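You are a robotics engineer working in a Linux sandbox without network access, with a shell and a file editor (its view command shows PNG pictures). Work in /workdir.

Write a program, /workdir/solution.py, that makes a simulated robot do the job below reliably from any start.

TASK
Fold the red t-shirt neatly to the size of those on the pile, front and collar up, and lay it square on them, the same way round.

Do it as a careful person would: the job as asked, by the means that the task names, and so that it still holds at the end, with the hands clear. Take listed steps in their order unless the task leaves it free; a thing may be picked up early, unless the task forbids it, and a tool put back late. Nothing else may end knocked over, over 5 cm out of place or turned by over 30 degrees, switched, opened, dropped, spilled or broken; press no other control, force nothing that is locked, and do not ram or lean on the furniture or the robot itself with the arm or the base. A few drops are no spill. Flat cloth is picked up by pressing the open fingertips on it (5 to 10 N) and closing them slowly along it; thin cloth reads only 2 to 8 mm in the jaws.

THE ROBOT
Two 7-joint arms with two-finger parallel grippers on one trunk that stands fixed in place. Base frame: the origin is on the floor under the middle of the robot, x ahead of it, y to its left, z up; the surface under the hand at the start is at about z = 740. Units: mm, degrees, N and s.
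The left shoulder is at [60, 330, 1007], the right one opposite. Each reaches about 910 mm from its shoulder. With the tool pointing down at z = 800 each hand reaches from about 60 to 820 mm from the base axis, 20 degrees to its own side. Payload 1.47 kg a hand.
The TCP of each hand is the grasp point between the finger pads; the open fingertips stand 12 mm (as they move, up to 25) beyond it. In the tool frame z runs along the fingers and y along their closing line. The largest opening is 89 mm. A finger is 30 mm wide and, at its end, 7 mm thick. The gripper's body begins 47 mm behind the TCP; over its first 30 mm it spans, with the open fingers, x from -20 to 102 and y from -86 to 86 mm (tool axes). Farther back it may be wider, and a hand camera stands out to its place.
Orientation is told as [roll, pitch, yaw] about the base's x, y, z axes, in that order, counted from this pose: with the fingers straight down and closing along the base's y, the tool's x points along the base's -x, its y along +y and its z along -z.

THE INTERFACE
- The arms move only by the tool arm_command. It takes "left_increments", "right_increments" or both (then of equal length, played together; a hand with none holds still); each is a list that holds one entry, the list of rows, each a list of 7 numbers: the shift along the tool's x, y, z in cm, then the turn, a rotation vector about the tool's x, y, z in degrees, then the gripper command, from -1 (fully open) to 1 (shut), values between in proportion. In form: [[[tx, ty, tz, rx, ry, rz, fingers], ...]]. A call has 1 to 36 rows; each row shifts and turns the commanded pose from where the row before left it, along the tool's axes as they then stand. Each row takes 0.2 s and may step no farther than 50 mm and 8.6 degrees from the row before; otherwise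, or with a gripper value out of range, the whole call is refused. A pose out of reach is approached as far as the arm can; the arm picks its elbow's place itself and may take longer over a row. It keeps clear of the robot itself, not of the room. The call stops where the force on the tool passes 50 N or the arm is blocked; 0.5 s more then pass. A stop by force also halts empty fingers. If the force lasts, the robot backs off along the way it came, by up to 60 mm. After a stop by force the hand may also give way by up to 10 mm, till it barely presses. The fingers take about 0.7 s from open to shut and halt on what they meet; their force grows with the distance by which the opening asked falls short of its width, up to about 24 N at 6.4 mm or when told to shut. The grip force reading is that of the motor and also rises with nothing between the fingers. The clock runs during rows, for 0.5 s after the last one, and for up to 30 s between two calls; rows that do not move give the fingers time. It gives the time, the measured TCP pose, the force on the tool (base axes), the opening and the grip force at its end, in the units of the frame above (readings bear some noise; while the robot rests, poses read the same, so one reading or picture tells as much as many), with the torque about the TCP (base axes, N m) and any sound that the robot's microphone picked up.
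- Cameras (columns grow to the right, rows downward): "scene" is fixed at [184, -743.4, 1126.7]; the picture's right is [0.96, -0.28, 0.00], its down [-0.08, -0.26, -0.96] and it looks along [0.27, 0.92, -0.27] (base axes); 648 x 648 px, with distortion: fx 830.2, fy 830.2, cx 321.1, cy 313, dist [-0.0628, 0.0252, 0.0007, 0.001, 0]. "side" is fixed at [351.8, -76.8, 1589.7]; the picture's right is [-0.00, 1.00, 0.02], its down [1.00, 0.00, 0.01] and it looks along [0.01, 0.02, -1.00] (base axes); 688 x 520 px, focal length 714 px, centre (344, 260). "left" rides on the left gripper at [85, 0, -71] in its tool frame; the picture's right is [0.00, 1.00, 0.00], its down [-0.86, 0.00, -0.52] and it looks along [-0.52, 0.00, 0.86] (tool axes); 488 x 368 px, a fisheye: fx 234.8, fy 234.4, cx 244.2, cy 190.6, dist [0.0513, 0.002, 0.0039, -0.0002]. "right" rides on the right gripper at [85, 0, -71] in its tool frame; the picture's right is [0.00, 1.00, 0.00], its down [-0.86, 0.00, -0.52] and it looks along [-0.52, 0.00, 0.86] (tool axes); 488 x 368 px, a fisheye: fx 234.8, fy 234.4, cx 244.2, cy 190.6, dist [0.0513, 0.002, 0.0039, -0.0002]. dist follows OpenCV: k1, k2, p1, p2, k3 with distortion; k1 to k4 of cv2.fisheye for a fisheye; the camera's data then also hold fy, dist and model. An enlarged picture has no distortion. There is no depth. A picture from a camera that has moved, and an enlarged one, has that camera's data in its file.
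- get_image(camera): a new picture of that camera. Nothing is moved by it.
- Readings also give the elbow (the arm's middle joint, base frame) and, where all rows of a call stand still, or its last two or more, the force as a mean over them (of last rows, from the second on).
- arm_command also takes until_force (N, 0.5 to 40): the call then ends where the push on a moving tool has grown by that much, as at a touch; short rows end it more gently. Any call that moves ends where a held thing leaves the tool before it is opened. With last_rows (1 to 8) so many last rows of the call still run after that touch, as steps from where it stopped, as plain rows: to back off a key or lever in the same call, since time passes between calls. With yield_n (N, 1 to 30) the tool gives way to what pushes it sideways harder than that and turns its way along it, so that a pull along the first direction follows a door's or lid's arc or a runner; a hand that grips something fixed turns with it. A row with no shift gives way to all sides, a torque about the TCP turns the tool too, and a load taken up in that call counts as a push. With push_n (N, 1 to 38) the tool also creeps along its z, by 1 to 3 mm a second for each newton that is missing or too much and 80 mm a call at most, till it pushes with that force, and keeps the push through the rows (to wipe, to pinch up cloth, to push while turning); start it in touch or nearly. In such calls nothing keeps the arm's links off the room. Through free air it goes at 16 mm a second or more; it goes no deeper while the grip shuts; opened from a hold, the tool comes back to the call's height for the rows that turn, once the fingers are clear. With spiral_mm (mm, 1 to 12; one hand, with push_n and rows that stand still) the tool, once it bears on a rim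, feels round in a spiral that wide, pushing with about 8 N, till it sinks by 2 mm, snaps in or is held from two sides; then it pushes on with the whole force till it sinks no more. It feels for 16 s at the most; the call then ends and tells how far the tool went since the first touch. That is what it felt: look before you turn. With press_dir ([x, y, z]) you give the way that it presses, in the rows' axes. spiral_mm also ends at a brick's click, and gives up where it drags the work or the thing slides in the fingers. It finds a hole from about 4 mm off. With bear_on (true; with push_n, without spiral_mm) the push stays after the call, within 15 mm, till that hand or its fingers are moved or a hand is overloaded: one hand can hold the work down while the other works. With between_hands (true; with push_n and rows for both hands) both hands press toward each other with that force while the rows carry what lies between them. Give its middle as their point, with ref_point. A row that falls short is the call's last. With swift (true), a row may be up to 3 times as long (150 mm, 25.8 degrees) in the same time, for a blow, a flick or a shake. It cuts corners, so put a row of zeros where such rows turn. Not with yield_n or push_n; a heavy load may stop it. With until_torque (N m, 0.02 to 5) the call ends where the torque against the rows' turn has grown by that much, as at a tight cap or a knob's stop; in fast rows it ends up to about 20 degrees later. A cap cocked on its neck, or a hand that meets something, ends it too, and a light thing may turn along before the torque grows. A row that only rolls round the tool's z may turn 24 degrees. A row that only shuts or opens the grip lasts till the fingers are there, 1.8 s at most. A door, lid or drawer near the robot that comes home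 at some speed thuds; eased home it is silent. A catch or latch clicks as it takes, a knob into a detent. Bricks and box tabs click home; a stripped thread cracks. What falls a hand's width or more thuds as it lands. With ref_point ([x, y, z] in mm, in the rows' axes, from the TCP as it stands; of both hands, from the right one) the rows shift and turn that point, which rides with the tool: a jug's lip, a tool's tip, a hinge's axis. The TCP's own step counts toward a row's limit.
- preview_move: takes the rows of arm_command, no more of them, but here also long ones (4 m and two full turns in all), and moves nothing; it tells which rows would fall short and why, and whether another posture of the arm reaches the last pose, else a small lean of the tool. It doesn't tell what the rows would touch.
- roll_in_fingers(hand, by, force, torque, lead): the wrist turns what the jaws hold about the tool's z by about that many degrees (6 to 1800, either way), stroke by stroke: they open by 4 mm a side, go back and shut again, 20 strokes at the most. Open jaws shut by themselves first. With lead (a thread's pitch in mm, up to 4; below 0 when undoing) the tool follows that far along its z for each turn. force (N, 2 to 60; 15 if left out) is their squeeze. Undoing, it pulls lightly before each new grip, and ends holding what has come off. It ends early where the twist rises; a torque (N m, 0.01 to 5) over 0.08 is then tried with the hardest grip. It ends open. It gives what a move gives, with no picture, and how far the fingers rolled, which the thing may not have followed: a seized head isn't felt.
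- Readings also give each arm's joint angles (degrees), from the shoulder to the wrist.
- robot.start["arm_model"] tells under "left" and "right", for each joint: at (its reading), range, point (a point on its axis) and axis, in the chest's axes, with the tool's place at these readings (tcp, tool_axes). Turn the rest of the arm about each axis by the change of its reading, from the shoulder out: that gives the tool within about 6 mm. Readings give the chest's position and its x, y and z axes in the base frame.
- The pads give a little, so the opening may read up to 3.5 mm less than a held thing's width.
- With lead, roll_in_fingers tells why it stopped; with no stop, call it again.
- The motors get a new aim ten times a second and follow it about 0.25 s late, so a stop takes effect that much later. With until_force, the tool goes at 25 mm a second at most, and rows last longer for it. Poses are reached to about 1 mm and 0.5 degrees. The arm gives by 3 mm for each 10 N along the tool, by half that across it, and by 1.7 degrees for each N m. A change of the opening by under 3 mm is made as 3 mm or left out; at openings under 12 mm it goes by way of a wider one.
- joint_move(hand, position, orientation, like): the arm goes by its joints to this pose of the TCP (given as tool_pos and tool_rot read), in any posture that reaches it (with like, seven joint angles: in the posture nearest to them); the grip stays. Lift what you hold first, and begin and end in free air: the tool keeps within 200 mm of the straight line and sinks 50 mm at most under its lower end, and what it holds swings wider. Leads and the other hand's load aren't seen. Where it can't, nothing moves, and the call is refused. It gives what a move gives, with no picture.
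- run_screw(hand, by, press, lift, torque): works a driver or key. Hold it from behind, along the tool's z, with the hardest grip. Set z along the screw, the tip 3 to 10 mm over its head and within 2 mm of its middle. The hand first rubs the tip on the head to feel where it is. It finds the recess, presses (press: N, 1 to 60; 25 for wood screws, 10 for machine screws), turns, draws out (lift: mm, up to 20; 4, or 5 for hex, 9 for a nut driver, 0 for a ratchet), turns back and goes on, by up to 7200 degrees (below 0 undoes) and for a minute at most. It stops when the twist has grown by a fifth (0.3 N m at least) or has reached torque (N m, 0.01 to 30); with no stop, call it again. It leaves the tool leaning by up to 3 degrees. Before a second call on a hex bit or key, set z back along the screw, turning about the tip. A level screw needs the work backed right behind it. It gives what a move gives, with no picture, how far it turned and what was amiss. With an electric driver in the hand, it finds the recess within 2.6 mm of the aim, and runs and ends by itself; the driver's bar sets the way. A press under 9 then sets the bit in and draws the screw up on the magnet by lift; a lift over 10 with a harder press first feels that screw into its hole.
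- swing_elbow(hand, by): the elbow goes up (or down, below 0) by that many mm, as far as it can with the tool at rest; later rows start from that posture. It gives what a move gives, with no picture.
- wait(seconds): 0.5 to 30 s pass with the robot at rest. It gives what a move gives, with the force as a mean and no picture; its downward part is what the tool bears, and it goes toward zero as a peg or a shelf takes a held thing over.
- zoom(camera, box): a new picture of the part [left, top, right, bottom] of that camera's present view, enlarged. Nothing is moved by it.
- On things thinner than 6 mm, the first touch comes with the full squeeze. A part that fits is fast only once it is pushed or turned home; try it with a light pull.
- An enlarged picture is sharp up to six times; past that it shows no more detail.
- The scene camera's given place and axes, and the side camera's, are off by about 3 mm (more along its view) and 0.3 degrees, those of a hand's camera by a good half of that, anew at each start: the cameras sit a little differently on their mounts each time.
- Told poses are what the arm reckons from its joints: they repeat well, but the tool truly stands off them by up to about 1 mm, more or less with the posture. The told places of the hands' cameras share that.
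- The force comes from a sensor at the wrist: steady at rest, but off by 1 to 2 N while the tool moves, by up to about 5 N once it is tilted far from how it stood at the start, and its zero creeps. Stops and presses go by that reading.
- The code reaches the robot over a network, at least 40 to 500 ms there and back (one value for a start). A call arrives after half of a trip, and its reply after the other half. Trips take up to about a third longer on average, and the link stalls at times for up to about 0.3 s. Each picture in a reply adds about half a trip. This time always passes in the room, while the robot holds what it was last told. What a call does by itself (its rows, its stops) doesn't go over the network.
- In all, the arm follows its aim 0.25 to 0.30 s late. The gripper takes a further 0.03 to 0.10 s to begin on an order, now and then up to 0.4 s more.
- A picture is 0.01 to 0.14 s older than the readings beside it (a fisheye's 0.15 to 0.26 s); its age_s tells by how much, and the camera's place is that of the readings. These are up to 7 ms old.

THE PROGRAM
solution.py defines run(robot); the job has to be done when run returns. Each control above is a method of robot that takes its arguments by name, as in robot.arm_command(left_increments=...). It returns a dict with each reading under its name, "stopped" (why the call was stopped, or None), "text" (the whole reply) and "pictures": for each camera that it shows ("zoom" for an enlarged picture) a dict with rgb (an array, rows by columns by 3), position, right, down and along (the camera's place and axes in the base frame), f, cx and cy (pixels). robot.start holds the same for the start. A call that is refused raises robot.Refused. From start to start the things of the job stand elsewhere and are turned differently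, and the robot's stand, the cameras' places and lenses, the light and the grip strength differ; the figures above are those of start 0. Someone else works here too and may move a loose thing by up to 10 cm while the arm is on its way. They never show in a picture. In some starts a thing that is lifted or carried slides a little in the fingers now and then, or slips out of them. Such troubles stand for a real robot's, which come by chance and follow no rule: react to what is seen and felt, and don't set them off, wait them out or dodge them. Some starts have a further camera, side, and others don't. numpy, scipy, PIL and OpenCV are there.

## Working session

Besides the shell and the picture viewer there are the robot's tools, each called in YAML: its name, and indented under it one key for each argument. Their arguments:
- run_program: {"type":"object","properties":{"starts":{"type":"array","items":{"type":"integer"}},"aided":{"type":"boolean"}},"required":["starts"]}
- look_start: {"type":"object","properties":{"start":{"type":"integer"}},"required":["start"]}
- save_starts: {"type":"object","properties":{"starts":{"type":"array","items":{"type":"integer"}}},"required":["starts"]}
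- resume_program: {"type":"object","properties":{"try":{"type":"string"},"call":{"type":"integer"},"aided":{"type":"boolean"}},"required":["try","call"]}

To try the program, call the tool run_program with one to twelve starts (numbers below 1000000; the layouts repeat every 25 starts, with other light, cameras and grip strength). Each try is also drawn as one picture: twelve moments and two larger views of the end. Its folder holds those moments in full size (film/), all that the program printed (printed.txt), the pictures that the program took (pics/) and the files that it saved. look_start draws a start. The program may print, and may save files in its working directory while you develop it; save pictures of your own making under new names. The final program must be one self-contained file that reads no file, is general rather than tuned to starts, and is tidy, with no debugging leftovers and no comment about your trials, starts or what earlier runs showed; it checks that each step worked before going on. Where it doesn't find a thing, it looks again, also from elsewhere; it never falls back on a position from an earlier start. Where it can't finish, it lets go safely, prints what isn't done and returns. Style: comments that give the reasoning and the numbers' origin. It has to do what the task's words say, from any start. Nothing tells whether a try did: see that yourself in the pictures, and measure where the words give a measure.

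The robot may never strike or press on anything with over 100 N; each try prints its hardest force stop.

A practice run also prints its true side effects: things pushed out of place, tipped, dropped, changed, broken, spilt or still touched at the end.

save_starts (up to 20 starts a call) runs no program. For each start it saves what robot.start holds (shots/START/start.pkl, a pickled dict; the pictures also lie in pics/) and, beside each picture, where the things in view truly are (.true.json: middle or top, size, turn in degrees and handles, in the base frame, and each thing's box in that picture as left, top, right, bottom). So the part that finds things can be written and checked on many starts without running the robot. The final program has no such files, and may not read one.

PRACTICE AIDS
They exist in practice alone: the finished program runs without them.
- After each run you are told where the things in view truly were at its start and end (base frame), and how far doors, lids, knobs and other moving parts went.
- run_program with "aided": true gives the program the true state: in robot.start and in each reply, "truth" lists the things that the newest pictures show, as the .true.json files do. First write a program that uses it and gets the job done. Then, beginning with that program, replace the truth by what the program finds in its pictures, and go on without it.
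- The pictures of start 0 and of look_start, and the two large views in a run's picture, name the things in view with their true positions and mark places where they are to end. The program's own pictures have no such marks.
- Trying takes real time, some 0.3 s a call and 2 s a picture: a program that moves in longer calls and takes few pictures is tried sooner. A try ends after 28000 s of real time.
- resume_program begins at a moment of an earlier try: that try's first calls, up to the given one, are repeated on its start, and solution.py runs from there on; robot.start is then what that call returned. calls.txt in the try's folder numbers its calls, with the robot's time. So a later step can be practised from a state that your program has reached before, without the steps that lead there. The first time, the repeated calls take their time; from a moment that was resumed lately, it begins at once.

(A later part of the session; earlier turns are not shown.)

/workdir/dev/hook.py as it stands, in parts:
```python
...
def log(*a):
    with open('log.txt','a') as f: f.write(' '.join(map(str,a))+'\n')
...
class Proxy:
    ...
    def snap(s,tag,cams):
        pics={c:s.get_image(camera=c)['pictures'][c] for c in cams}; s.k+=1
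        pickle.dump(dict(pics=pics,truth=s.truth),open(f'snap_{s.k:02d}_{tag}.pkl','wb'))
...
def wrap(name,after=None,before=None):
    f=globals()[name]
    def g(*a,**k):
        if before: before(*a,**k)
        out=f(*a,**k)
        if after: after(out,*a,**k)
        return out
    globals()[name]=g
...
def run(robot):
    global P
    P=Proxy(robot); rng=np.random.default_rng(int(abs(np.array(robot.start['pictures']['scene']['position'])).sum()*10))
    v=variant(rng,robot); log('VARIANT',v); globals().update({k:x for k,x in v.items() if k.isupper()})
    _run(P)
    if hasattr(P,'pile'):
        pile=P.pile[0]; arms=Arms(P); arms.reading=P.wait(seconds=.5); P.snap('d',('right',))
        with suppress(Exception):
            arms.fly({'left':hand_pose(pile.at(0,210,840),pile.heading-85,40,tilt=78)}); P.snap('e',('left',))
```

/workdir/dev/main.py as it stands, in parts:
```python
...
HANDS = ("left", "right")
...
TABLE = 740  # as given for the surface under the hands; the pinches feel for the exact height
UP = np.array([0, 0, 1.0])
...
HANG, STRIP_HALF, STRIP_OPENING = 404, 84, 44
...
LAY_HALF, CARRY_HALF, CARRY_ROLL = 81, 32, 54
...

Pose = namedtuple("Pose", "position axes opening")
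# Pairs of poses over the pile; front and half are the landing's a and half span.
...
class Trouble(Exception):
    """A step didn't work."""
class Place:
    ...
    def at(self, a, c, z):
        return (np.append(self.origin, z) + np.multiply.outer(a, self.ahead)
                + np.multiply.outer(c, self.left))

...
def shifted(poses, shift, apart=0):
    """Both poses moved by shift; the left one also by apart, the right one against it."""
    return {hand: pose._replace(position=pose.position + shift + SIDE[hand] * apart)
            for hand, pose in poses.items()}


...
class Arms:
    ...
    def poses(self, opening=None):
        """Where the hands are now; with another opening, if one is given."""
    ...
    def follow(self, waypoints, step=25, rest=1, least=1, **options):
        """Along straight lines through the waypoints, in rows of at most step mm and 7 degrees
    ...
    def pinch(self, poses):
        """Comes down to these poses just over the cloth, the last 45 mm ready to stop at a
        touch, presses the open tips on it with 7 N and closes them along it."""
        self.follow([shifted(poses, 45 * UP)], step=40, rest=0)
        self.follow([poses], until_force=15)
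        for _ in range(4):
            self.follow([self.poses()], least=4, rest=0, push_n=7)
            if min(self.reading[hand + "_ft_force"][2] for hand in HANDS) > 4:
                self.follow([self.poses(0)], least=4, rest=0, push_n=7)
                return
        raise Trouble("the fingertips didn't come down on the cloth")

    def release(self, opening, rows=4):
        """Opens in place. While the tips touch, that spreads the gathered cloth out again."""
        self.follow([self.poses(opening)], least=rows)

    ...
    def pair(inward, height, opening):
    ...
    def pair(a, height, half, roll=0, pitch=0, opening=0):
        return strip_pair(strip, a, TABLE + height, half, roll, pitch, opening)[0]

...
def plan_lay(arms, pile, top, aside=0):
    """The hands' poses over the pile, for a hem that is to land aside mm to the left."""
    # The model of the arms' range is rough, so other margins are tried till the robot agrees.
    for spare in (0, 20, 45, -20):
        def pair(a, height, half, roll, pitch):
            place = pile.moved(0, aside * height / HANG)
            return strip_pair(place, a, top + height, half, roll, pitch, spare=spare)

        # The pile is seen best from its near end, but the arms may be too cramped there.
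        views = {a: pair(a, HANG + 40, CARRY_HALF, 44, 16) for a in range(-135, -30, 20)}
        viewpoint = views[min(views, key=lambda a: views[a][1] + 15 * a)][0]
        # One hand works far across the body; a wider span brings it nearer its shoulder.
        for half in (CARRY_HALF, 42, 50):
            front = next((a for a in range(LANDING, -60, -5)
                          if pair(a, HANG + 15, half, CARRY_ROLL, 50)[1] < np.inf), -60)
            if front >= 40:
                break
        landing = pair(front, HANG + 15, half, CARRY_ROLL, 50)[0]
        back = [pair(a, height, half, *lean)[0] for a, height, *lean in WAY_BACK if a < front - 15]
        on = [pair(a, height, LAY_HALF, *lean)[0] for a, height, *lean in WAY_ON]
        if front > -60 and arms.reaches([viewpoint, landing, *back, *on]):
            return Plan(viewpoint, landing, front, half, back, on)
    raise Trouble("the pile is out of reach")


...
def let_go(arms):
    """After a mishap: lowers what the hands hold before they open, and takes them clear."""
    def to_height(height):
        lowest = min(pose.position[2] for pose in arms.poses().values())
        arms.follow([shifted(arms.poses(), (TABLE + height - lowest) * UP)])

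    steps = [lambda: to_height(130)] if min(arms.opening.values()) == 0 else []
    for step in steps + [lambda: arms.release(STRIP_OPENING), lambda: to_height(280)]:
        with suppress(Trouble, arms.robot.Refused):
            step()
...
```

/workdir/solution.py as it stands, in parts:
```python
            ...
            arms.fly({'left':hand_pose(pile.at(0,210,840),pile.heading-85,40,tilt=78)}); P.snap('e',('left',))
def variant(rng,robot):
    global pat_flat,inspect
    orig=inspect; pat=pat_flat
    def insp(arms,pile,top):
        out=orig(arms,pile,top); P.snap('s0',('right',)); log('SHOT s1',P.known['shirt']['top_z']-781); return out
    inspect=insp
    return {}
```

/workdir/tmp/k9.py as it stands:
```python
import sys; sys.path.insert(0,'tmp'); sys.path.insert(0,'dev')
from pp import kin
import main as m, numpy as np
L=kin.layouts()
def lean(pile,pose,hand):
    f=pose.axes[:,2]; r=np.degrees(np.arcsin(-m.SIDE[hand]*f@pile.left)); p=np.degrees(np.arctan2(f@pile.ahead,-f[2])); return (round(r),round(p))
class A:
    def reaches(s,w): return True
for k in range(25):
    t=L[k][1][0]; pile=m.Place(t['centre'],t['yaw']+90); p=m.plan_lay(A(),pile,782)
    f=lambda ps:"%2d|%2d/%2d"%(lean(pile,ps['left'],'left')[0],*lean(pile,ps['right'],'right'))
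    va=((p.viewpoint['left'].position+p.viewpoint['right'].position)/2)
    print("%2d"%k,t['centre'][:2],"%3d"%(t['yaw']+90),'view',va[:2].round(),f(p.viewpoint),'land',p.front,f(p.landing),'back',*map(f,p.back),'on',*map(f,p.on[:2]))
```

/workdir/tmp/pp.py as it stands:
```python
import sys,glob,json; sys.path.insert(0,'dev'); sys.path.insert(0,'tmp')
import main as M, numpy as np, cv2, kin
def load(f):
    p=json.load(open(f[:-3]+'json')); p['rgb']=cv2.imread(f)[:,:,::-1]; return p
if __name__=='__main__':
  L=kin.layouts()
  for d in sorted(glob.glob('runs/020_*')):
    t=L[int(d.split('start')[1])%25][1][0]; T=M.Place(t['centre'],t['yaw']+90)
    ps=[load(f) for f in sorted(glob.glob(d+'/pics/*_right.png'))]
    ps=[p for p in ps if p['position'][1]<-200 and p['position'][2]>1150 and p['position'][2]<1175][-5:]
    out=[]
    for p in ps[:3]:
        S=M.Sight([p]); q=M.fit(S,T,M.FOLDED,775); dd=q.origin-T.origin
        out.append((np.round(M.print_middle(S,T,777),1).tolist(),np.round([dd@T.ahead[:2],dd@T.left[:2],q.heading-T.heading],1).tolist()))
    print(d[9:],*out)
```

```bash
cd /workdir; cp dev/main.py dev/main28.py; python - <<'E'
s=open('dev/main.py').read()
old='''        for _ in range(4):
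            self.follow([self.poses()], least=4, rest=0, push_n=7)
            if min(self.reading[hand + "_ft_force"][2] for hand in HANDS) > 4:
                self.follow([self.poses(0)], least=4, rest=0, push_n=7)
                return
        raise Trouble("the fingertips didn't come down on the cloth")
'''
new='''        for _ in range(5):
            self.follow([self.poses(poses["left"].opening)], least=4, rest=0, push_n=7)
            if min(self.reading[hand + "_ft_force"][2] for hand in HANDS) > 4:
                # A jolt can stop the call as the jaws meet; what counts is that they are shut.
                with suppress(Trouble):
                    self.follow([self.poses(0)], least=4, rest=0, push_n=7)
                if max(self.reading[hand + "_width"] for hand in HANDS) < 12:
                    return
        raise Trouble("the fingertips didn't come down and close on the cloth")
'''
assert old in s; s=s.replace(old,new)
old='''    def to_height(height):
        lowest = min(pose.position[2] for pose in arms.poses().values())
        arms.follow([shifted(arms.poses(), (TABLE + height - lowest) * UP)])

    steps = [lambda: to_height(130)] if min(arms.opening.values()) == 0 else []
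    for step in steps + [lambda: arms.release(STRIP_OPENING), lambda: to_height(280)]:
'''
new='''    def height():
        return min(pose.position[2] for pose in arms.poses().values()) - TABLE

    def go_to(goal):
        arms.follow([shifted(arms.poses(), (goal - height()) * UP)])

    holding = min(arms.opening.values()) == 0
    steps = [lambda: go_to(130)] if holding and height() > 130 else []  # clear of the pile
    for step in steps + [lambda: arms.release(STRIP_OPENING), lambda: go_to(280)]:
'''
assert old in s; s=s.replace(old,new)
open('dev/main.py','w').write(s)
s=open('dev/hook.py').read()
s=s.replace("if hasattr(P,'pile'):","if 'pile' in P.__dict__:")
open('dev/hook.py','w').write(s)
E
python tmp/k9.py; grep -n "" runs/028_start99509/log.txt | sed -n 1,40p | cut -c1-260
```

```text
 0 [465.0, -513.0]  -7 view [ 326. -494.] 60|44/20 land -1 60|54/64 back on 36|36/10 30|30/12
 1 [344.0, -378.0]   0 view [ 205. -376.] 58|44/16 land 124 54|54/50 back 54|54/42 54|54/22 on 36|36/10 34|30/10
 2 [404.0, -424.0]   2 view [ 267. -427.] 58|44/ 8 land 124 54|54/50 back 54|54/42 54|54/22 on 36|36/10 32|30/10
 3 [432.0, -365.0] -11 view [ 295. -338.] 44|44/16 land 124 54|54/50 back 54|54/42 54|54/22 on 36|36/10 30|30/12
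 4 [440.0, -375.0]  12 view [ 305. -402.] 56|44/10 land 124 54|54/50 back 54|54/42 54|54/22 on 36|36/10 30|30/12
 5 [415.0, -363.0]  -4 view [ 276. -353.] 44|44/16 land 124 54|54/50 back 54|54/42 54|54/22 on 36|36/10 30|30/12
 6 [455.0, -434.0]   0 view [ 315. -434.] 46|44/16 land 119 56|54/68 back 54|54/42 54|54/22 on 36|36/10 30|30/12
 7 [450.0, -340.0]   9 view [ 312. -362.] 44|44/16 land 124 54|54/50 back 54|54/42 54|54/22 on 36|36/10 30|30/12
 8 [372.0, -420.0]   9 view [ 297. -431.] 56|44/ 4 land 124 54|54/50 back 54|54/42 54|54/22 on 50|36/ 2 46|30/ 2
 9 [423.0, -411.0]   1 view [ 284. -412.] 52|44/16 land 124 54|54/50 back 54|54/42 54|54/22 on 36|36/10 30|30/12
10 [546.0, -434.0] -15 view [ 411. -397.] 52|44/18 land 19 52|54/68 back 58|54/26 on 36|36/10 30|30/12
11 [432.0, -511.0]  14 view [ 375. -523.] 74|44/16 land 44 72|54/56 back 54|54/22 on 36|36/-6 32|30/-4
12 [426.0, -341.0] -14 view [ 290. -307.] 44|44/16 land 124 54|54/50 back 54|54/42 54|54/22 on 36|36/10 30|30/12
13 [521.0, -482.0]  10 view [ 403. -501.] 68|44/22 land 24 70|54/56 back 54|54/22 on 36|36/10 30|30/12
14 [544.0, -336.0]  19 view [ 412. -382.] 44|44/16 land 124 54|54/50 back 54|54/42 54|54/22 on 36|36/10 30|30/12
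15 [433.0, -437.0]  24 view [ 399. -451.] 56|44/ 8 land 124 54|54/50 back 54|54/42 60|54/20 on 30|36/-10 24|30/-6
16 [423.0, -307.0]   9 view [ 285. -329.] 44|44/16 land 124 54|54/50 back 54|54/42 54|54/22 on 36|36/10 30|30/12
17 [392.0, -316.0]  27 view [ 323. -350.] 58|44/ 8 land 124 54|54/50 back 54|54/42 54|54/22 on 44|36/ 0 46|30/ 4
18 [414.0, -414.0] -18 view [ 281. -371.] 44|44/16 land 114 52|54/66 back 54|54/42 54|54/22 on 36|36/10 30|30/12
19 [344.0, -318.0]   3 view [ 205. -325.] 46|44/16 land 124 54|54/50 back 54|54/42 54|54/22 on 36|36/10 30|30/12
20 [375.0, -321.0] -16 view [ 241. -284.] 44|54/14 land 124 54|54/50 back 54|54/42 54|54/22 on 36|36/10 30|30/12
21 [374.0, -400.0] -16 view [ 240. -361.] 44|44/16 land 124 54|54/50 back 54|54/42 54|54/22 on 36|36/10 30|30/12
22 [361.0, -476.0]  -4 view [ 245. -466.] 66|44/ 6 land 124 62|54/60 back 54|54/42 54|54/22 on 46|36/ 6 42|30/ 6
23 [479.0, -378.0]  14 view [ 345. -411.] 50|44/12 land 124 54|54/50 back 54|54/42 54|54/22 on 36|36/10 30|30/12
24 [508.0, -425.0]   4 view [ 369. -434.] 48|44/16 land 89 64|54/64 back 54|54/22 on 36|36/10 30|30/12
1:VARIANT {}
2:1 joint left  t=2.5 real=2  | [469.8, 177.0, 1098.6] w=88.8 F=[-0.1, 0.0, 0.1] | [440.5, -141.5, 1020.0] w=88.8 F=[-0.1, -0.1, 0.0] 
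3:2 joint right  t=4.7 real=4  | [469.6, 177.1, 1099.6] w=88.8 F=[0.1, -0.1, 0.2] | [470.6, -177.1, 1098.6] w=88.8 F=[-0.3, -0.3, -0.3] 
4:3 wait None  t=5.8 real=5  | [469.7, 177.1, 1099.5] w=88.8 F=[0.2, -0.1, 0.2] | [470.5, -177.2, 1099.0] w=88.8 F=[-0.3, 0.0, 0.2] 
5:4 image left
6:5 image right
7:  MATCH 19 20 [100.0, 100.0]
8:  MATCH 15 20 [100.0, 72.0]
9:  MATCH 15 20 [100.0, 72.5]
10:  MATCH 11 20 [100.0, 50.0]
11:SHIRT [239.5, 32.0] 4.5 () {'hem': [[-0.3, 181.6], [0.1, -182.6]], 'neck': [483.0, 0.1]}
12:6 joint left  t=10.0 real=12  | [268.9, -60.2, 874.1] w=88.8 F=[0.3, -0.2, 0.1] | [470.6, -177.2, 1099.0] w=88.8 F=[-0.1, -0.2, 0.2] 
13:7 joint right  t=12.3 real=14  | [268.8, -60.3, 874.1] w=88.8 F=[0.3, -0.2, 0.4] | [704.8, -50.2, 876.4] w=88.8 F=[0.4, 1.5, -0.7] 
14:8 wait None  t=13.4 real=16  | [268.7, -60.3, 874.1] w=88.8 F=[0.2, -0.1, 0.5] | [704.9, -49.7, 875.9] w=88.8 F=[0.3, 1.6, -0.4] 
15:9 image left
16:10 image right
17:  MATCH 19 12 [71.7, 98.3]
18:11 arm_c 3  t=15.6 real=20  | [269.7, -61.0, 819.7] w=39.6 F=[0.1, -0.3, 0.3] | [705.6, -42.2, 824.3] w=39.6 F=[0.3, 0.4, -0.1] 
19:12 arm_c 3  t=19.1 real=24  | [269.5, -60.6, 775.4] w=39.6 F=[0.2, -0.2, 0.3] | [706.2, -42.2, 778.8] w=39.6 F=[0.4, 0.3, -0.2] 
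20:13 arm_c 4 push t=20.5 real=32  | [270.5, -60.5, 766.9] w=40.0 F=[-0.4, 0.9, 5.7] | [710.8, -40.8, 769.6] w=39.6 F=[-0.5, 0.0, 2.9] 
21:14 arm_c 4 push t=21.9 real=43  | [270.5, -60.7, 766.7] w=40.0 F=[-0.2, 1.6, 8.1] | [712.2, -40.8, 769.2] w=40.0 F=[-1.5, -0.4, 6.1] 
22:15 arm_c 4 push t=24.4 real=81 stopped in row 4 (right hand): the force on the tool passed its limit at 50 N (the readings are from after the stop); the commanded pose is now the measured one | [271.8, -61.5, 767.9] w=4.0 F=[-0.1, -0.3, 2.4] | [712.0, -36.6
23:LETGO
24:16 arm_c 6  t=27.0 real=130  | [271.1, -61.1, 869.3] w=3.6 F=[0.9, -0.2, -0.2] | [712.2, -36.4, 874.2] w=3.1 F=[0.0, 0.6, -0.8] 
25:17 arm_c 5  t=29.4 real=156  | [271.3, -60.9, 869.3] w=43.6 F=[0.0, -0.5, 0.2] | [712.4, -36.6, 873.9] w=43.9 F=[0.0, 0.7, -0.2] 
26:18 arm_c 8  t=31.6 real=159  | [271.0, -59.8, 1020.1] w=43.6 F=[-0.1, -0.3, 0.0] | [711.9, -36.2, 1024.1] w=44.4 F=[0.4, 0.2, -0.3] 
```

```bash
cd /workdir; python - <<'E'
s=open('dev/main.py').read()
old='''        views = {a: pair(a, HANG + 40, CARRY_HALF, 44, 16) for a in range(-135, -30, 20)}
'''
new='''        views = {a: pair(a, HANG + 40, CARRY_HALF, 44, 16) for a in range(-135, -30, 20)
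                 if pile.at(a, 0, 0)[0] > VIEW_X or a == -35}
'''
assert old in s
open('dev/main_x.py','w').write(s.replace(old,new).replace("Pose = namedtuple(","VIEW_X = 0\nPose = namedtuple("))
open('dev/v29.py','w').write('''def variant(rng,robot):
    return dict(VIEW_X=int(rng.choice([0,280])))
''')
E
cat dev/main_x.py dev/hook.py dev/v29.py > solution.py; ls runs/028_start99519; grep -E "LAND|TAKEN|STRIP|END|PEEK|MATCH 10" runs/028_start99519/log.txt | cut -c1-200
```

```text
calls.txt
film
film.png
log.txt
pics
printed.txt
snap_01_hem.pkl
snap_02_hem.pkl
snap_03_hem.pkl
snap_04_s0.pkl
snap_05_d.pkl
snap_06_e.pkl
solution.py
  MATCH 10 18 [100.0, 95.2]
  MATCH 10 10 [96.2, 97.0]
STRIP
TAKEN True {'hem': [[281.0, 54.8], [272.1, -45.8]], 'neck': [387.6, -6.5]}
  MATCH 10 12 [100.0, 94.3]
  PEEK [1.0, 1.0] -0.4
LAND 124 32 [111, 132] {'hem': [[103.2, 49.6], [91.4, -119.0]], 'neck': [106.6, 4.3]}
LAND 124 32 [122, 109] {'hem': [[106.6, 57.4], [115.5, -66.3]], 'neck': [107.6, 4.3]}
LAND 124 32 [122, 120] {'hem': [[104.7, 58.5], [118.7, -97.6]], 'neck': [108.6, 5.2]}
END [] {'hem': [[105.8, 60.5], [120.2, -105.7]], 'neck': [113.5, 2.9]}
```

View /workdir/start0/pics/000_scene.png

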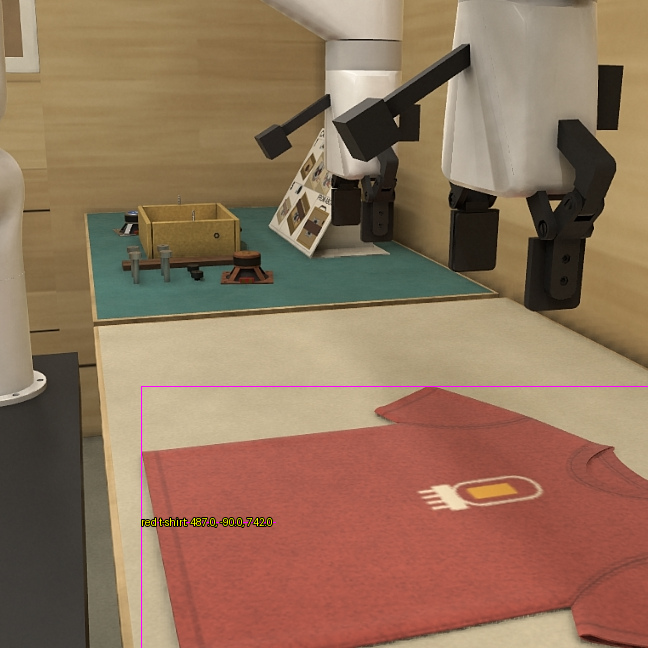

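```bash
cd /workdir; cat > dev/v29.py <<'E'
def variant(rng,robot):
    def shot(tag):
        P.snap(tag,('scene',)); t=P.known.get('shirt'); log('HANG',tag,t['own_corners'][:2],t['neck'])
    wrap('carry_to_pile',before=lambda *a:shot('c0'),after=lambda *a:shot('c1'))
    return dict(VIEW_X=int(rng.choice([0,280])))
E
cat dev/main_x.py dev/hook.py dev/v29.py > solution.py
```

```text
(no output)
```

run_program:
  starts: [100019,100044,100069,100094,100119,100144,100169,100194,100001,100026,100020,100045]
  aided: true

```text
start 100019: the program ran to its end; ended at 201 s after 107 calls; force stops 0; side effects: none; picture: runs/029_start100019/film.png
truly, at the start (base frame, mm): red t-shirt middle [500.0, 43.0, 742.0], its own corners (two of the hem, then the upper outer ends) [[233.0, 214.0, 742.0], [248.0, -150.0, 743.0], [638.0, -226.0, 743.0], [616.0, 322.0, 743.0]], the middle of its top edge [724.0, 52.0, 742.0], 100% lying open; folded red t-shirt middle [344.0, -318.0, 771.0], turned -87.0 degrees; folded red t-shirt middle [354.0, -312.0, 750.0], turned -90.0 degrees
truly, at the end (base frame, mm): red t-shirt middle [333.0, -320.0, 793.0], its own corners (two of the hem, then the upper outer ends) [[437.0, -246.0, 788.0], [439.0, -392.0, 790.0], [324.0, -383.0, 790.0], [325.0, -225.0, 790.0]], the middle of its top edge [464.0, -309.0, 783.0], 31% lying open; folded red t-shirt middle [344.0, -318.0, 771.0], turned -87.0 degrees; folded red t-shirt middle [354.0, -312.0, 750.0], turned -90.0 degrees
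The shirt lies folded on the pile.

start 100044: the program ran to its end; ended at 202 s after 107 calls; force stops 0; side effects: none; picture: runs/029_start100044/film.png
truly, at the start (base frame, mm): red t-shirt middle [500.0, 43.0, 742.0], its own corners (two of the hem, then the upper outer ends) [[233.0, 214.0, 742.0], [248.0, -150.0, 743.0], [638.0, -226.0, 743.0], [616.0, 322.0, 743.0]], the middle of its top edge [724.0, 52.0, 742.0], 100% lying open; folded red t-shirt middle [344.0, -318.0, 771.0], turned -87.0 degrees; folded red t-shirt middle [354.0, -312.0, 750.0], turned -90.0 degrees
truly, at the end (base frame, mm): red t-shirt middle [324.0, -317.0, 794.0], its own corners (two of the hem, then the upper outer ends) [[427.0, -253.0, 789.0], [424.0, -363.0, 791.0], [284.0, -361.0, 790.0], [306.0, -259.0, 791.0]], the middle of its top edge [455.0, -309.0, 783.0], 30% lying open; folded red t-shirt middle [344.0, -318.0, 771.0], turned -87.0 degrees; folded red t-shirt middle [354.0, -312.0, 750.0], turned -90.0 degrees
The shirt lies folded on the pile.

start 100069: the program ran to its end; ended at 172 s after 107 calls; force stops 0; side effects: none; picture: runs/029_start100069/film.png
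truly, at the start (base frame, mm): red t-shirt middle [500.0, 43.0, 742.0], its own corners (two of the hem, then the upper outer ends) [[233.0, 214.0, 742.0], [248.0, -150.0, 743.0], [638.0, -226.0, 743.0], [616.0, 322.0, 743.0]], the middle of its top edge [724.0, 52.0, 742.0], 100% lying open; folded red t-shirt middle [344.0, -318.0, 771.0], turned -87.0 degrees; folded red t-shirt middle [354.0, -312.0, 750.0], turned -90.0 degrees
truly, at the end (base frame, mm): red t-shirt middle [332.0, -327.0, 795.0], its own corners (two of the hem, then the upper outer ends) [[442.0, -254.0, 786.0], [433.0, -362.0, 792.0], [321.0, -382.0, 791.0], [311.0, -263.0, 797.0]], the middle of its top edge [460.0, -316.0, 783.0], 30% lying open; folded red t-shirt middle [344.0, -318.0, 771.0], turned -87.0 degrees; folded red t-shirt middle [354.0, -312.0, 750.0], turned -90.0 degrees
The shirt lies folded on the pile.

start 100094: the program ran to its end; ended at 179 s after 107 calls; force stops 0; side effects: none; picture: runs/029_start100094/film.png
truly, at the start (base frame, mm): red t-shirt middle [500.0, 43.0, 742.0], its own corners (two of the hem, then the upper outer ends) [[233.0, 214.0, 742.0], [248.0, -150.0, 743.0], [638.0, -226.0, 743.0], [616.0, 322.0, 743.0]], the middle of its top edge [724.0, 52.0, 742.0], 100% lying open; folded red t-shirt middle [344.0, -318.0, 771.0], turned -87.0 degrees; folded red t-shirt middle [354.0, -312.0, 750.0], turned -90.0 degrees
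truly, at the end (base frame, mm): red t-shirt middle [333.0, -321.0, 794.0], its own corners (two of the hem, then the upper outer ends) [[436.0, -254.0, 789.0], [441.0, -371.0, 789.0], [319.0, -390.0, 790.0], [317.0, -260.0, 790.0]], the middle of its top edge [463.0, -311.0, 783.0], 30% lying open; folded red t-shirt middle [344.0, -318.0, 771.0], turned -87.0 degrees; folded red t-shirt middle [354.0, -312.0, 750.0], turned -90.0 degrees
The shirt lies folded on the pile.

start 100119: the program ran to its end; ended at 194 s after 107 calls; force stops 0; side effects: none; picture: runs/029_start100119/film.png
truly, at the start (base frame, mm): red t-shirt middle [500.0, 43.0, 742.0], its own corners (two of the hem, then the upper outer ends) [[233.0, 214.0, 742.0], [248.0, -150.0, 743.0], [638.0, -226.0, 743.0], [616.0, 322.0, 743.0]], the middle of its top edge [724.0, 52.0, 742.0], 100% lying open; folded red t-shirt middle [344.0, -318.0, 771.0], turned -87.0 degrees; folded red t-shirt middle [354.0, -312.0, 750.0], turned -90.0 degrees
truly, at the end (base frame, mm): red t-shirt middle [339.0, -321.0, 795.0], its own corners (two of the hem, then the upper outer ends) [[444.0, -259.0, 790.0], [447.0, -351.0, 787.0], [329.0, -386.0, 792.0], [306.0, -268.0, 791.0]], the middle of its top edge [464.0, -314.0, 782.0], 28% lying open; folded red t-shirt middle [344.0, -318.0, 771.0], turned -87.0 degrees; folded red t-shirt middle [354.0, -312.0, 750.0], turned -90.0 degrees
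The shirt lies folded on the pile.

start 100144: the program ran to its end; ended at 184 s after 107 calls; force stops 0; side effects: none; picture: runs/029_start100144/film.png
truly, at the start (base frame, mm): red t-shirt middle [500.0, 43.0, 742.0], its own corners (two of the hem, then the upper outer ends) [[233.0, 214.0, 742.0], [248.0, -150.0, 743.0], [638.0, -226.0, 743.0], [616.0, 322.0, 743.0]], the middle of its top edge [724.0, 52.0, 742.0], 100% lying open; folded red t-shirt middle [344.0, -318.0, 771.0], turned -87.0 degrees; folded red t-shirt middle [354.0, -312.0, 750.0], turned -90.0 degrees
truly, at the end (base frame, mm): red t-shirt middle [332.0, -325.0, 794.0], its own corners (two of the hem, then the upper outer ends) [[420.0, -257.0, 786.0], [436.0, -355.0, 788.0], [319.0, -380.0, 790.0], [316.0, -260.0, 794.0]], the middle of its top edge [457.0, -318.0, 783.0], 29% lying open; folded red t-shirt middle [344.0, -318.0, 771.0], turned -87.0 degrees; folded red t-shirt middle [354.0, -312.0, 750.0], turned -90.0 degrees
The shirt lies folded on the pile.

start 100169: the program ran to its end; ended at 214 s after 107 calls; force stops 0; side effects: none; picture: runs/029_start100169/film.png
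truly, at the start (base frame, mm): red t-shirt middle [500.0, 43.0, 742.0], its own corners (two of the hem, then the upper outer ends) [[233.0, 214.0, 742.0], [248.0, -150.0, 743.0], [638.0, -226.0, 743.0], [616.0, 322.0, 743.0]], the middle of its top edge [724.0, 52.0, 742.0], 100% lying open; folded red t-shirt middle [344.0, -318.0, 771.0], turned -87.0 degrees; folded red t-shirt middle [354.0, -312.0, 750.0], turned -90.0 degrees
truly, at the end (base frame, mm): red t-shirt middle [337.0, -319.0, 794.0], its own corners (two of the hem, then the upper outer ends) [[448.0, -257.0, 789.0], [450.0, -395.0, 793.0], [313.0, -372.0, 790.0], [320.0, -256.0, 790.0]], the middle of its top edge [462.0, -316.0, 782.0], 29% lying open; folded red t-shirt middle [344.0, -318.0, 771.0], turned -87.0 degrees; folded red t-shirt middle [354.0, -312.0, 750.0], turned -90.0 degrees
The shirt lies folded on the pile.

start 100194: the program ran to its end; ended at 220 s after 118 calls; force stops 0; side effects: none; picture: runs/029_start100194/film.png
truly, at the start (base frame, mm): red t-shirt middle [500.0, 43.0, 742.0], its own corners (two of the hem, then the upper outer ends) [[233.0, 214.0, 742.0], [248.0, -150.0, 743.0], [638.0, -226.0, 743.0], [616.0, 322.0, 743.0]], the middle of its top edge [724.0, 52.0, 742.0], 100% lying open; folded red t-shirt middle [344.0, -318.0, 771.0], turned -87.0 degrees; folded red t-shirt middle [354.0, -312.0, 750.0], turned -90.0 degrees
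truly, at the end (base frame, mm): red t-shirt middle [334.0, -313.0, 794.0], its own corners (two of the hem, then the upper outer ends) [[440.0, -242.0, 787.0], [440.0, -366.0, 789.0], [318.0, -367.0, 791.0], [311.0, -261.0, 790.0]], the middle of its top edge [462.0, -313.0, 783.0], 30% lying open; folded red t-shirt middle [344.0, -318.0, 771.0], turned -87.0 degrees; folded red t-shirt middle [354.0, -312.0, 750.0], turned -90.0 degrees
The shirt lies folded on the pile.

start 100001: the program ran to its end; ended at 196 s after 107 calls; force stops 0; side effects: none; picture: runs/029_start100001/film.png
truly, at the start (base frame, mm): red t-shirt middle [492.0, 83.0, 742.0], its own corners (two of the hem, then the upper outer ends) [[214.0, 236.0, 742.0], [254.0, -127.0, 743.0], [648.0, -176.0, 743.0], [588.0, 370.0, 743.0]], the middle of its top edge [715.0, 108.0, 742.0], 100% lying open; folded red t-shirt middle [344.0, -378.0, 771.0], turned -90.0 degrees; folded red t-shirt middle [353.0, -374.0, 750.0], turned -93.0 degrees
truly, at the end (base frame, mm): red t-shirt middle [330.0, -376.0, 794.0], its own corners (two of the hem, then the upper outer ends) [[437.0, -330.0, 789.0], [430.0, -421.0, 789.0], [294.0, -424.0, 790.0], [323.0, -328.0, 790.0]], the middle of its top edge [462.0, -370.0, 783.0], 29% lying open; folded red t-shirt middle [344.0, -378.0, 771.0], turned -90.0 degrees; folded red t-shirt middle [353.0, -374.0, 750.0], turned -93.0 degrees
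The shirt lies folded on the pile.

start 100026: the program ran to its end; ended at 192 s after 107 calls; force stops 0; side effects: none; picture: runs/029_start100026/film.png
truly, at the start (base frame, mm): red t-shirt middle [492.0, 83.0, 742.0], its own corners (two of the hem, then the upper outer ends) [[214.0, 236.0, 742.0], [254.0, -127.0, 743.0], [648.0, -176.0, 743.0], [588.0, 370.0, 743.0]], the middle of its top edge [715.0, 108.0, 742.0], 100% lying open; folded red t-shirt middle [344.0, -378.0, 771.0], turned -90.0 degrees; folded red t-shirt middle [353.0, -374.0, 750.0], turned -93.0 degrees
truly, at the end (base frame, mm): red t-shirt middle [335.0, -375.0, 794.0], its own corners (two of the hem, then the upper outer ends) [[449.0, -301.0, 786.0], [436.0, -405.0, 789.0], [329.0, -428.0, 791.0], [313.0, -327.0, 790.0]], the middle of its top edge [462.0, -369.0, 783.0], 28% lying open; folded red t-shirt middle [344.0, -378.0, 771.0], turned -90.0 degrees; folded red t-shirt middle [353.0, -374.0, 750.0], turned -93.0 degrees
The shirt lies folded on the pile.

start 100020: the program ran to its end; ended at 206 s after 107 calls; force stops 0; side effects: none; picture: runs/029_start100020/film.png
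truly, at the start (base frame, mm): red t-shirt middle [497.0, 132.0, 742.0], its own corners (two of the hem, then the upper outer ends) [[239.0, 317.0, 742.0], [236.0, -48.0, 743.0], [621.0, -143.0, 743.0], [626.0, 405.0, 743.0]], the middle of its top edge [721.0, 130.0, 742.0], 100% lying open; folded red t-shirt middle [375.0, -321.0, 771.0], turned -106.0 degrees; folded red t-shirt middle [385.0, -321.0, 750.0], turned -109.0 degrees
truly, at the end (base frame, mm): red t-shirt middle [369.0, -312.0, 794.0], its own corners (two of the hem, then the upper outer ends) [[495.0, -280.0, 786.0], [459.0, -388.0, 788.0], [328.0, -360.0, 790.0], [376.0, -259.0, 791.0]], the middle of its top edge [492.0, -342.0, 782.0], 29% lying open; folded red t-shirt middle [375.0, -321.0, 771.0], turned -106.0 degrees; folded red t-shirt middle [385.0, -321.0, 750.0], turned -109.0 degrees
The shirt lies folded on the pile.

start 100045: the program ran to its end; ended at 197 s after 107 calls; force stops 0; side effects: none; picture: runs/029_start100045/film.png
truly, at the start (base frame, mm): red t-shirt middle [497.0, 132.0, 742.0], its own corners (two of the hem, then the upper outer ends) [[239.0, 317.0, 742.0], [236.0, -48.0, 743.0], [621.0, -143.0, 743.0], [626.0, 405.0, 743.0]], the middle of its top edge [721.0, 130.0, 742.0], 100% lying open; folded red t-shirt middle [375.0, -321.0, 771.0], turned -106.0 degrees; folded red t-shirt middle [385.0, -321.0, 750.0], turned -109.0 degrees
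truly, at the end (base frame, mm): red t-shirt middle [365.0, -318.0, 794.0], its own corners (two of the hem, then the upper outer ends) [[487.0, -287.0, 788.0], [452.0, -394.0, 789.0], [344.0, -375.0, 790.0], [357.0, -250.0, 790.0]], the middle of its top edge [490.0, -344.0, 783.0], 29% lying open; folded red t-shirt middle [376.0, -320.0, 771.0], turned -106.0 degrees; folded red t-shirt middle [385.0, -321.0, 750.0], turned -109.0 degrees
The shirt lies folded on the pile.
```

```bash
cd /workdir; for d in runs/029_*; do echo $d $(grep VARIANT $d/log.txt); grep -E "HANG|LAND|END|SHOT" $d/log.txt | cut -c1-160; done; python tmp/fin.py 029
```

```text
runs/029_start100001 VARIANT {'VIEW_X': 280}
HANG c0 [[529.0, 58.0, 836.0], [523.0, -9.0, 834.0]] [608.0, 30.0, 1214.0]
HANG c1 [[267.0, -330.0, 856.0], [247.0, -411.0, 852.0]] [345.0, -373.0, 1177.0]
LAND 124 32 [109, 108] {'hem': [[92.6, 47.9], [84.1, -45.0]], 'neck': [107.4, 4.9]}
END [] {'hem': [[92.6, 46.9], [85.1, -44.0]], 'neck': [117.4, 6.8]}
runs/029_start100019 VARIANT {'VIEW_X': 0}
HANG c0 [[533.0, 73.0, 831.0], [535.0, -20.0, 830.0]] [625.0, 28.0, 1230.0]
HANG c1 [[188.0, -263.0, 853.0], [194.0, -365.0, 848.0]] [287.0, -310.0, 1184.0]
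LAND 124 32 [109, 111] {'hem': [[95.1, 61.9], [94.1, -60.2]], 'neck': [110.3, 4.1]}
END [] {'hem': [[95.4, 66.9], [90.1, -79.0]], 'neck': [119.2, 2.7]}
runs/029_start100020 VARIANT {'VIEW_X': 280}
HANG c0 [[537.0, 56.0, 834.0], [516.0, -16.0, 832.0]] [617.0, 17.0, 1226.0]
HANG c1 [[282.0, -234.0, 855.0], [240.0, -304.0, 849.0]] [357.0, -307.0, 1185.0]
LAND 124 32 [114, 111] {'hem': [[103.9, 64.9], [98.0, -43.8]], 'neck': [110.4, 8.5]}
END [] {'hem': [[103.6, 69.9], [98.0, -43.8]], 'neck': [117.4, 9.4]}
runs/029_start100026 VARIANT {'VIEW_X': 0}
HANG c0 [[513.0, 76.0, 833.0], [519.0, -4.0, 837.0]] [620.0, 38.0, 1227.0]
HANG c1 [[190.0, -317.0, 846.0], [185.0, -403.0, 849.0]] [286.0, -373.0, 1170.0]
LAND 124 32 [111, 107] {'hem': [[104.7, 70.5], [90.9, -33.5]], 'neck': [108.2, -2.6]}
END [] {'hem': [[105.7, 71.4], [91.9, -32.5]], 'neck': [118.2, 3.4]}
runs/029_start100044 VARIANT {'VIEW_X': 280}
HANG c0 [[532.0, 71.0, 837.0], [520.0, -29.0, 831.0]] [624.0, 18.0, 1223.0]
HANG c1 [[259.0, -261.0, 859.0], [258.0, -371.0, 852.0]] [358.0, -315.0, 1180.0]
LAND 124 32 [107, 111] {'hem': [[87.9, 59.2], [79.0, -52.4]], 'neck': [106.8, -0.8]}
END [] {'hem': [[87.9, 58.2], [79.1, -51.4]], 'neck': [112.9, 0.8]}
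runs/029_start100045 VARIANT {'VIEW_X': 280}
HANG c0 [[534.0, 63.0, 832.0], [516.0, -19.0, 834.0]] [621.0, 27.0, 1224.0]
HANG c1 [[278.0, -236.0, 850.0], [251.0, -319.0, 848.0]] [363.0, -304.0, 1177.0]
LAND 124 32 [108, 109] {'hem': [[100.3, 56.2], [94.0, -52.4]], 'neck': [113.5, 4.8]}
END [] {'hem': [[99.2, 60.0], [94.0, -52.4]], 'neck': [117.3, 5.9]}
runs/029_start100069 VARIANT {'VIEW_X': 280}
HANG c0 [[521.0, 73.0, 831.0], [518.0, -9.0, 831.0]] [628.0, 18.0, 1207.0]
HANG c1 [[273.0, -258.0, 849.0], [268.0, -356.0, 847.0]] [359.0, -323.0, 1161.0]
LAND 124 32 [110, 113] {'hem': [[102.5, 57.7], [86.5, -47.5]], 'neck': [110.8, -7.8]}
END [] {'hem': [[100.5, 57.8], [85.4, -49.5]], 'neck': [115.0, -5.1]}
runs/029_start100094 VARIANT {'VIEW_X': 280}
HANG c0 [[527.0, 64.0, 832.0], [532.0, -24.0, 830.0]] [626.0, 21.0, 1217.0]
HANG c1 [[263.0, -269.0, 852.0], [276.0, -366.0, 848.0]] [362.0, -311.0, 1175.0]
LAND 124 32 [109, 112] {'hem': [[94.4, 53.2], [91.4, -56.8]], 'neck': [109.7, 2.3]}
END [] {'hem': [[92.8, 59.3], [91.3, -57.8]], 'neck': [116.6, 0.9]}
runs/029_start100119 VARIANT {'VIEW_X': 280}
HANG c0 [[537.0, 61.0, 836.0], [530.0, -12.0, 839.0]] [627.0, 12.0, 1229.0]
HANG c1 [[266.0, -273.0, 853.0], [263.0, -346.0, 853.0]] [370.0, -322.0, 1177.0]
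LAND 124 32 [107, 106] {'hem': [[102.2, 49.4], [100.3, -41.6]], 'neck': [110.2, -7.1]}
END [] {'hem': [[102.3, 50.4], [100.3, -41.6]], 'neck': [119.3, -5.6]}
runs/029_start100144 VARIANT {'VIEW_X': 0}
HANG c0 [[512.0, 72.0, 837.0], [519.0, -7.0, 839.0]] [623.0, 5.0, 1222.0]
HANG c1 [[176.0, -269.0, 856.0], [165.0, -351.0, 852.0]] [284.0, -335.0, 1169.0]
LAND 124 32 [109, 112] {'hem': [[80.3, 59.3], [90.8, -44.4]], 'neck': [111.7, -9.5]}
END [] {'hem': [[79.1, 55.3], [89.8, -43.4]], 'neck': [112.8, -7.6]}
runs/029_start100169 VARIANT {'VIEW_X': 280}
HANG c0 [[531.0, 55.0, 832.0], [538.0, -37.0, 827.0]] [626.0, 12.0, 1224.0]
HANG c1 [[260.0, -273.0, 850.0], [276.0, -378.0, 842.0]] [365.0, -317.0, 1173.0]
LAND 124 32 [117, 115] {'hem': [[100.4, 55.2], [103.9, -63.2]], 'neck': [108.5, 1.7]}
END [] {'hem': [[103.5, 57.0], [97.9, -80.9]], 'neck': [114.2, -2.6]}
runs/029_start100194 VARIANT {'VIEW_X': 0}
HANG c0 [[524.0, 70.0, 833.0], [528.0, -20.0, 831.0]] [616.0, 23.0, 1215.0]
HANG c1 [[187.0, -264.0, 852.0], [184.0, -365.0, 848.0]] [276.0, -317.0, 1176.0]
LAND 124 32 [106, 120] {'hem': [[88.3, 49.7], [86.2, -82.4]], 'neck': [109.6, -1.5]}
LAND 124 32 [113, 107] {'hem': [[100.0, 63.1], [94.9, -50.8]], 'neck': [110.6, -0.6]}
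END [] {'hem': [[99.3, 68.1], [92.6, -55.7]], 'neck': [117.4, -3.9]}
```

View /workdir/tmp/o.png

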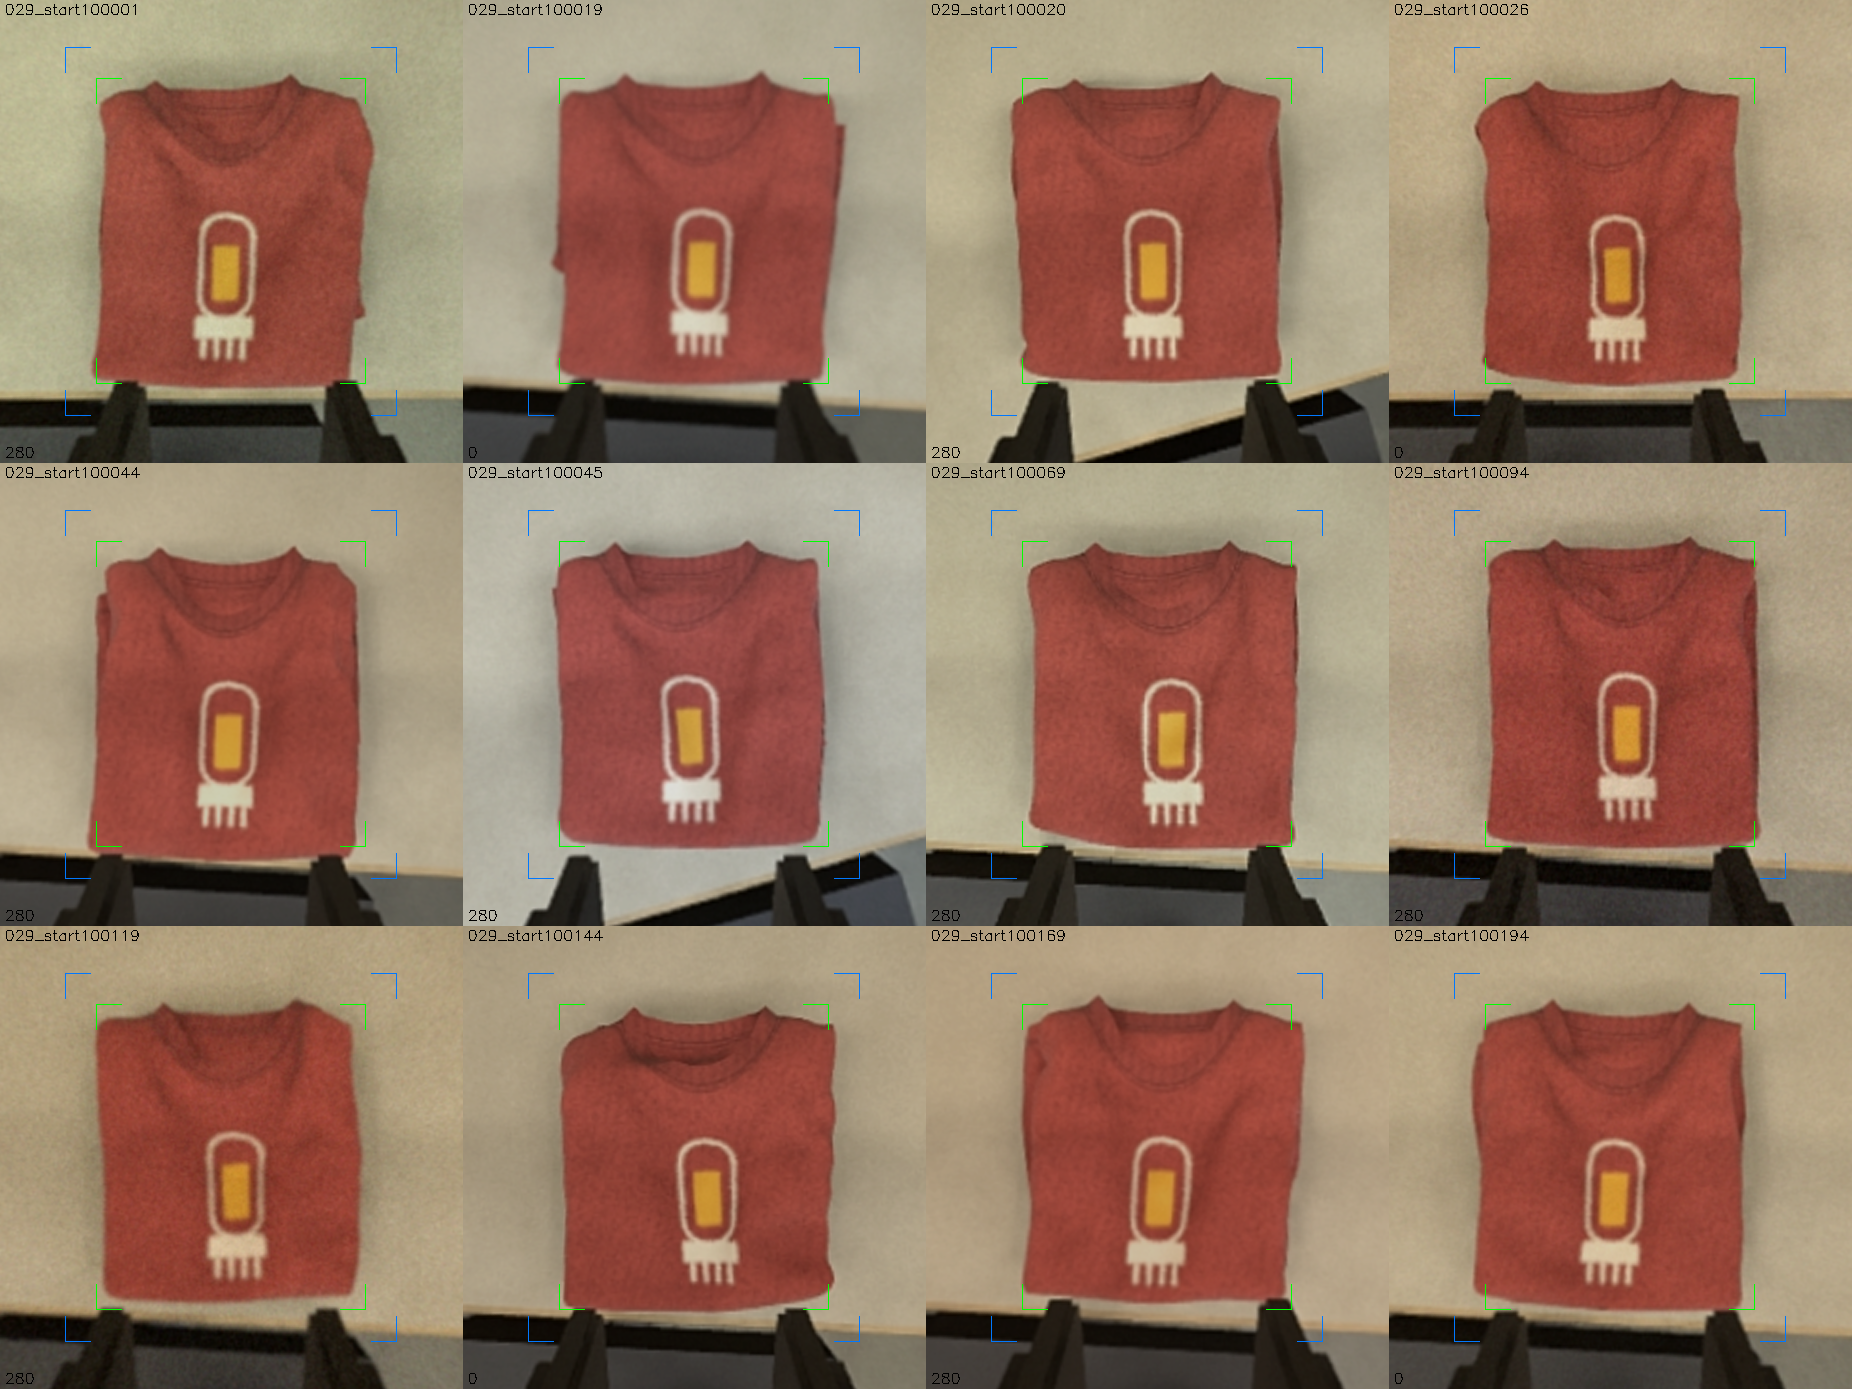

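```bash
cd /workdir; python - <<'E'
import pickle,glob,numpy as np,cv2
ims=[]
for s in (100019,100144,100194,100044):
    f=glob.glob(f'runs/029_start{s}/snap_*_c1.pkl')[0]; im=pickle.load(open(f,'rb'))['pics']['scene']['rgb']; ims.append(cv2.resize(im,(480,480)))
cv2.imwrite('tmp/o2.png',np.hstack(ims)[:,:,::-1])
E
grep -h -E "PEEK|MATCH 10 12" runs/029_*/log.txt | paste - - | cut -c1-100
```

```text
  MATCH 10 12 [100.0, 79.0]	  PEEK [4.1, 0.1] 0.3
  MATCH 10 12 [100.0, 93.3]	  PEEK [-2.9, 0.2] 2.1
  MATCH 10 12 [100.0, 94.3]	  PEEK [0.8, -0.5] 0.3
  MATCH 10 12 [100.0, 93.3]	  PEEK [-0.2, 0.6] -0.1
  MATCH 10 12 [100.0, 80.0]	  PEEK [2.1, -1.9] -0.1
  MATCH 10 12 [100.0, 94.3]	  PEEK [0.8, 0.6] -0.1
  MATCH 10 12 [100.0, 77.1]	  PEEK [4.1, 2.2] -0.6
  MATCH 10 12 [100.0, 79.0]	  PEEK [3.1, -0.3] 0.0
  MATCH 10 12 [100.0, 78.1]	  PEEK [3.2, 0.4] -0.3
  MATCH 10 12 [100.0, 94.3]	  PEEK [0.6, 2.2] 0.2
  MATCH 10 12 [100.0, 77.1]	  PEEK [3.2, 1.3] 0.8
  MATCH 10 12 [100.0, 94.3]	  PEEK [-1.0, -0.7] 0.6
```

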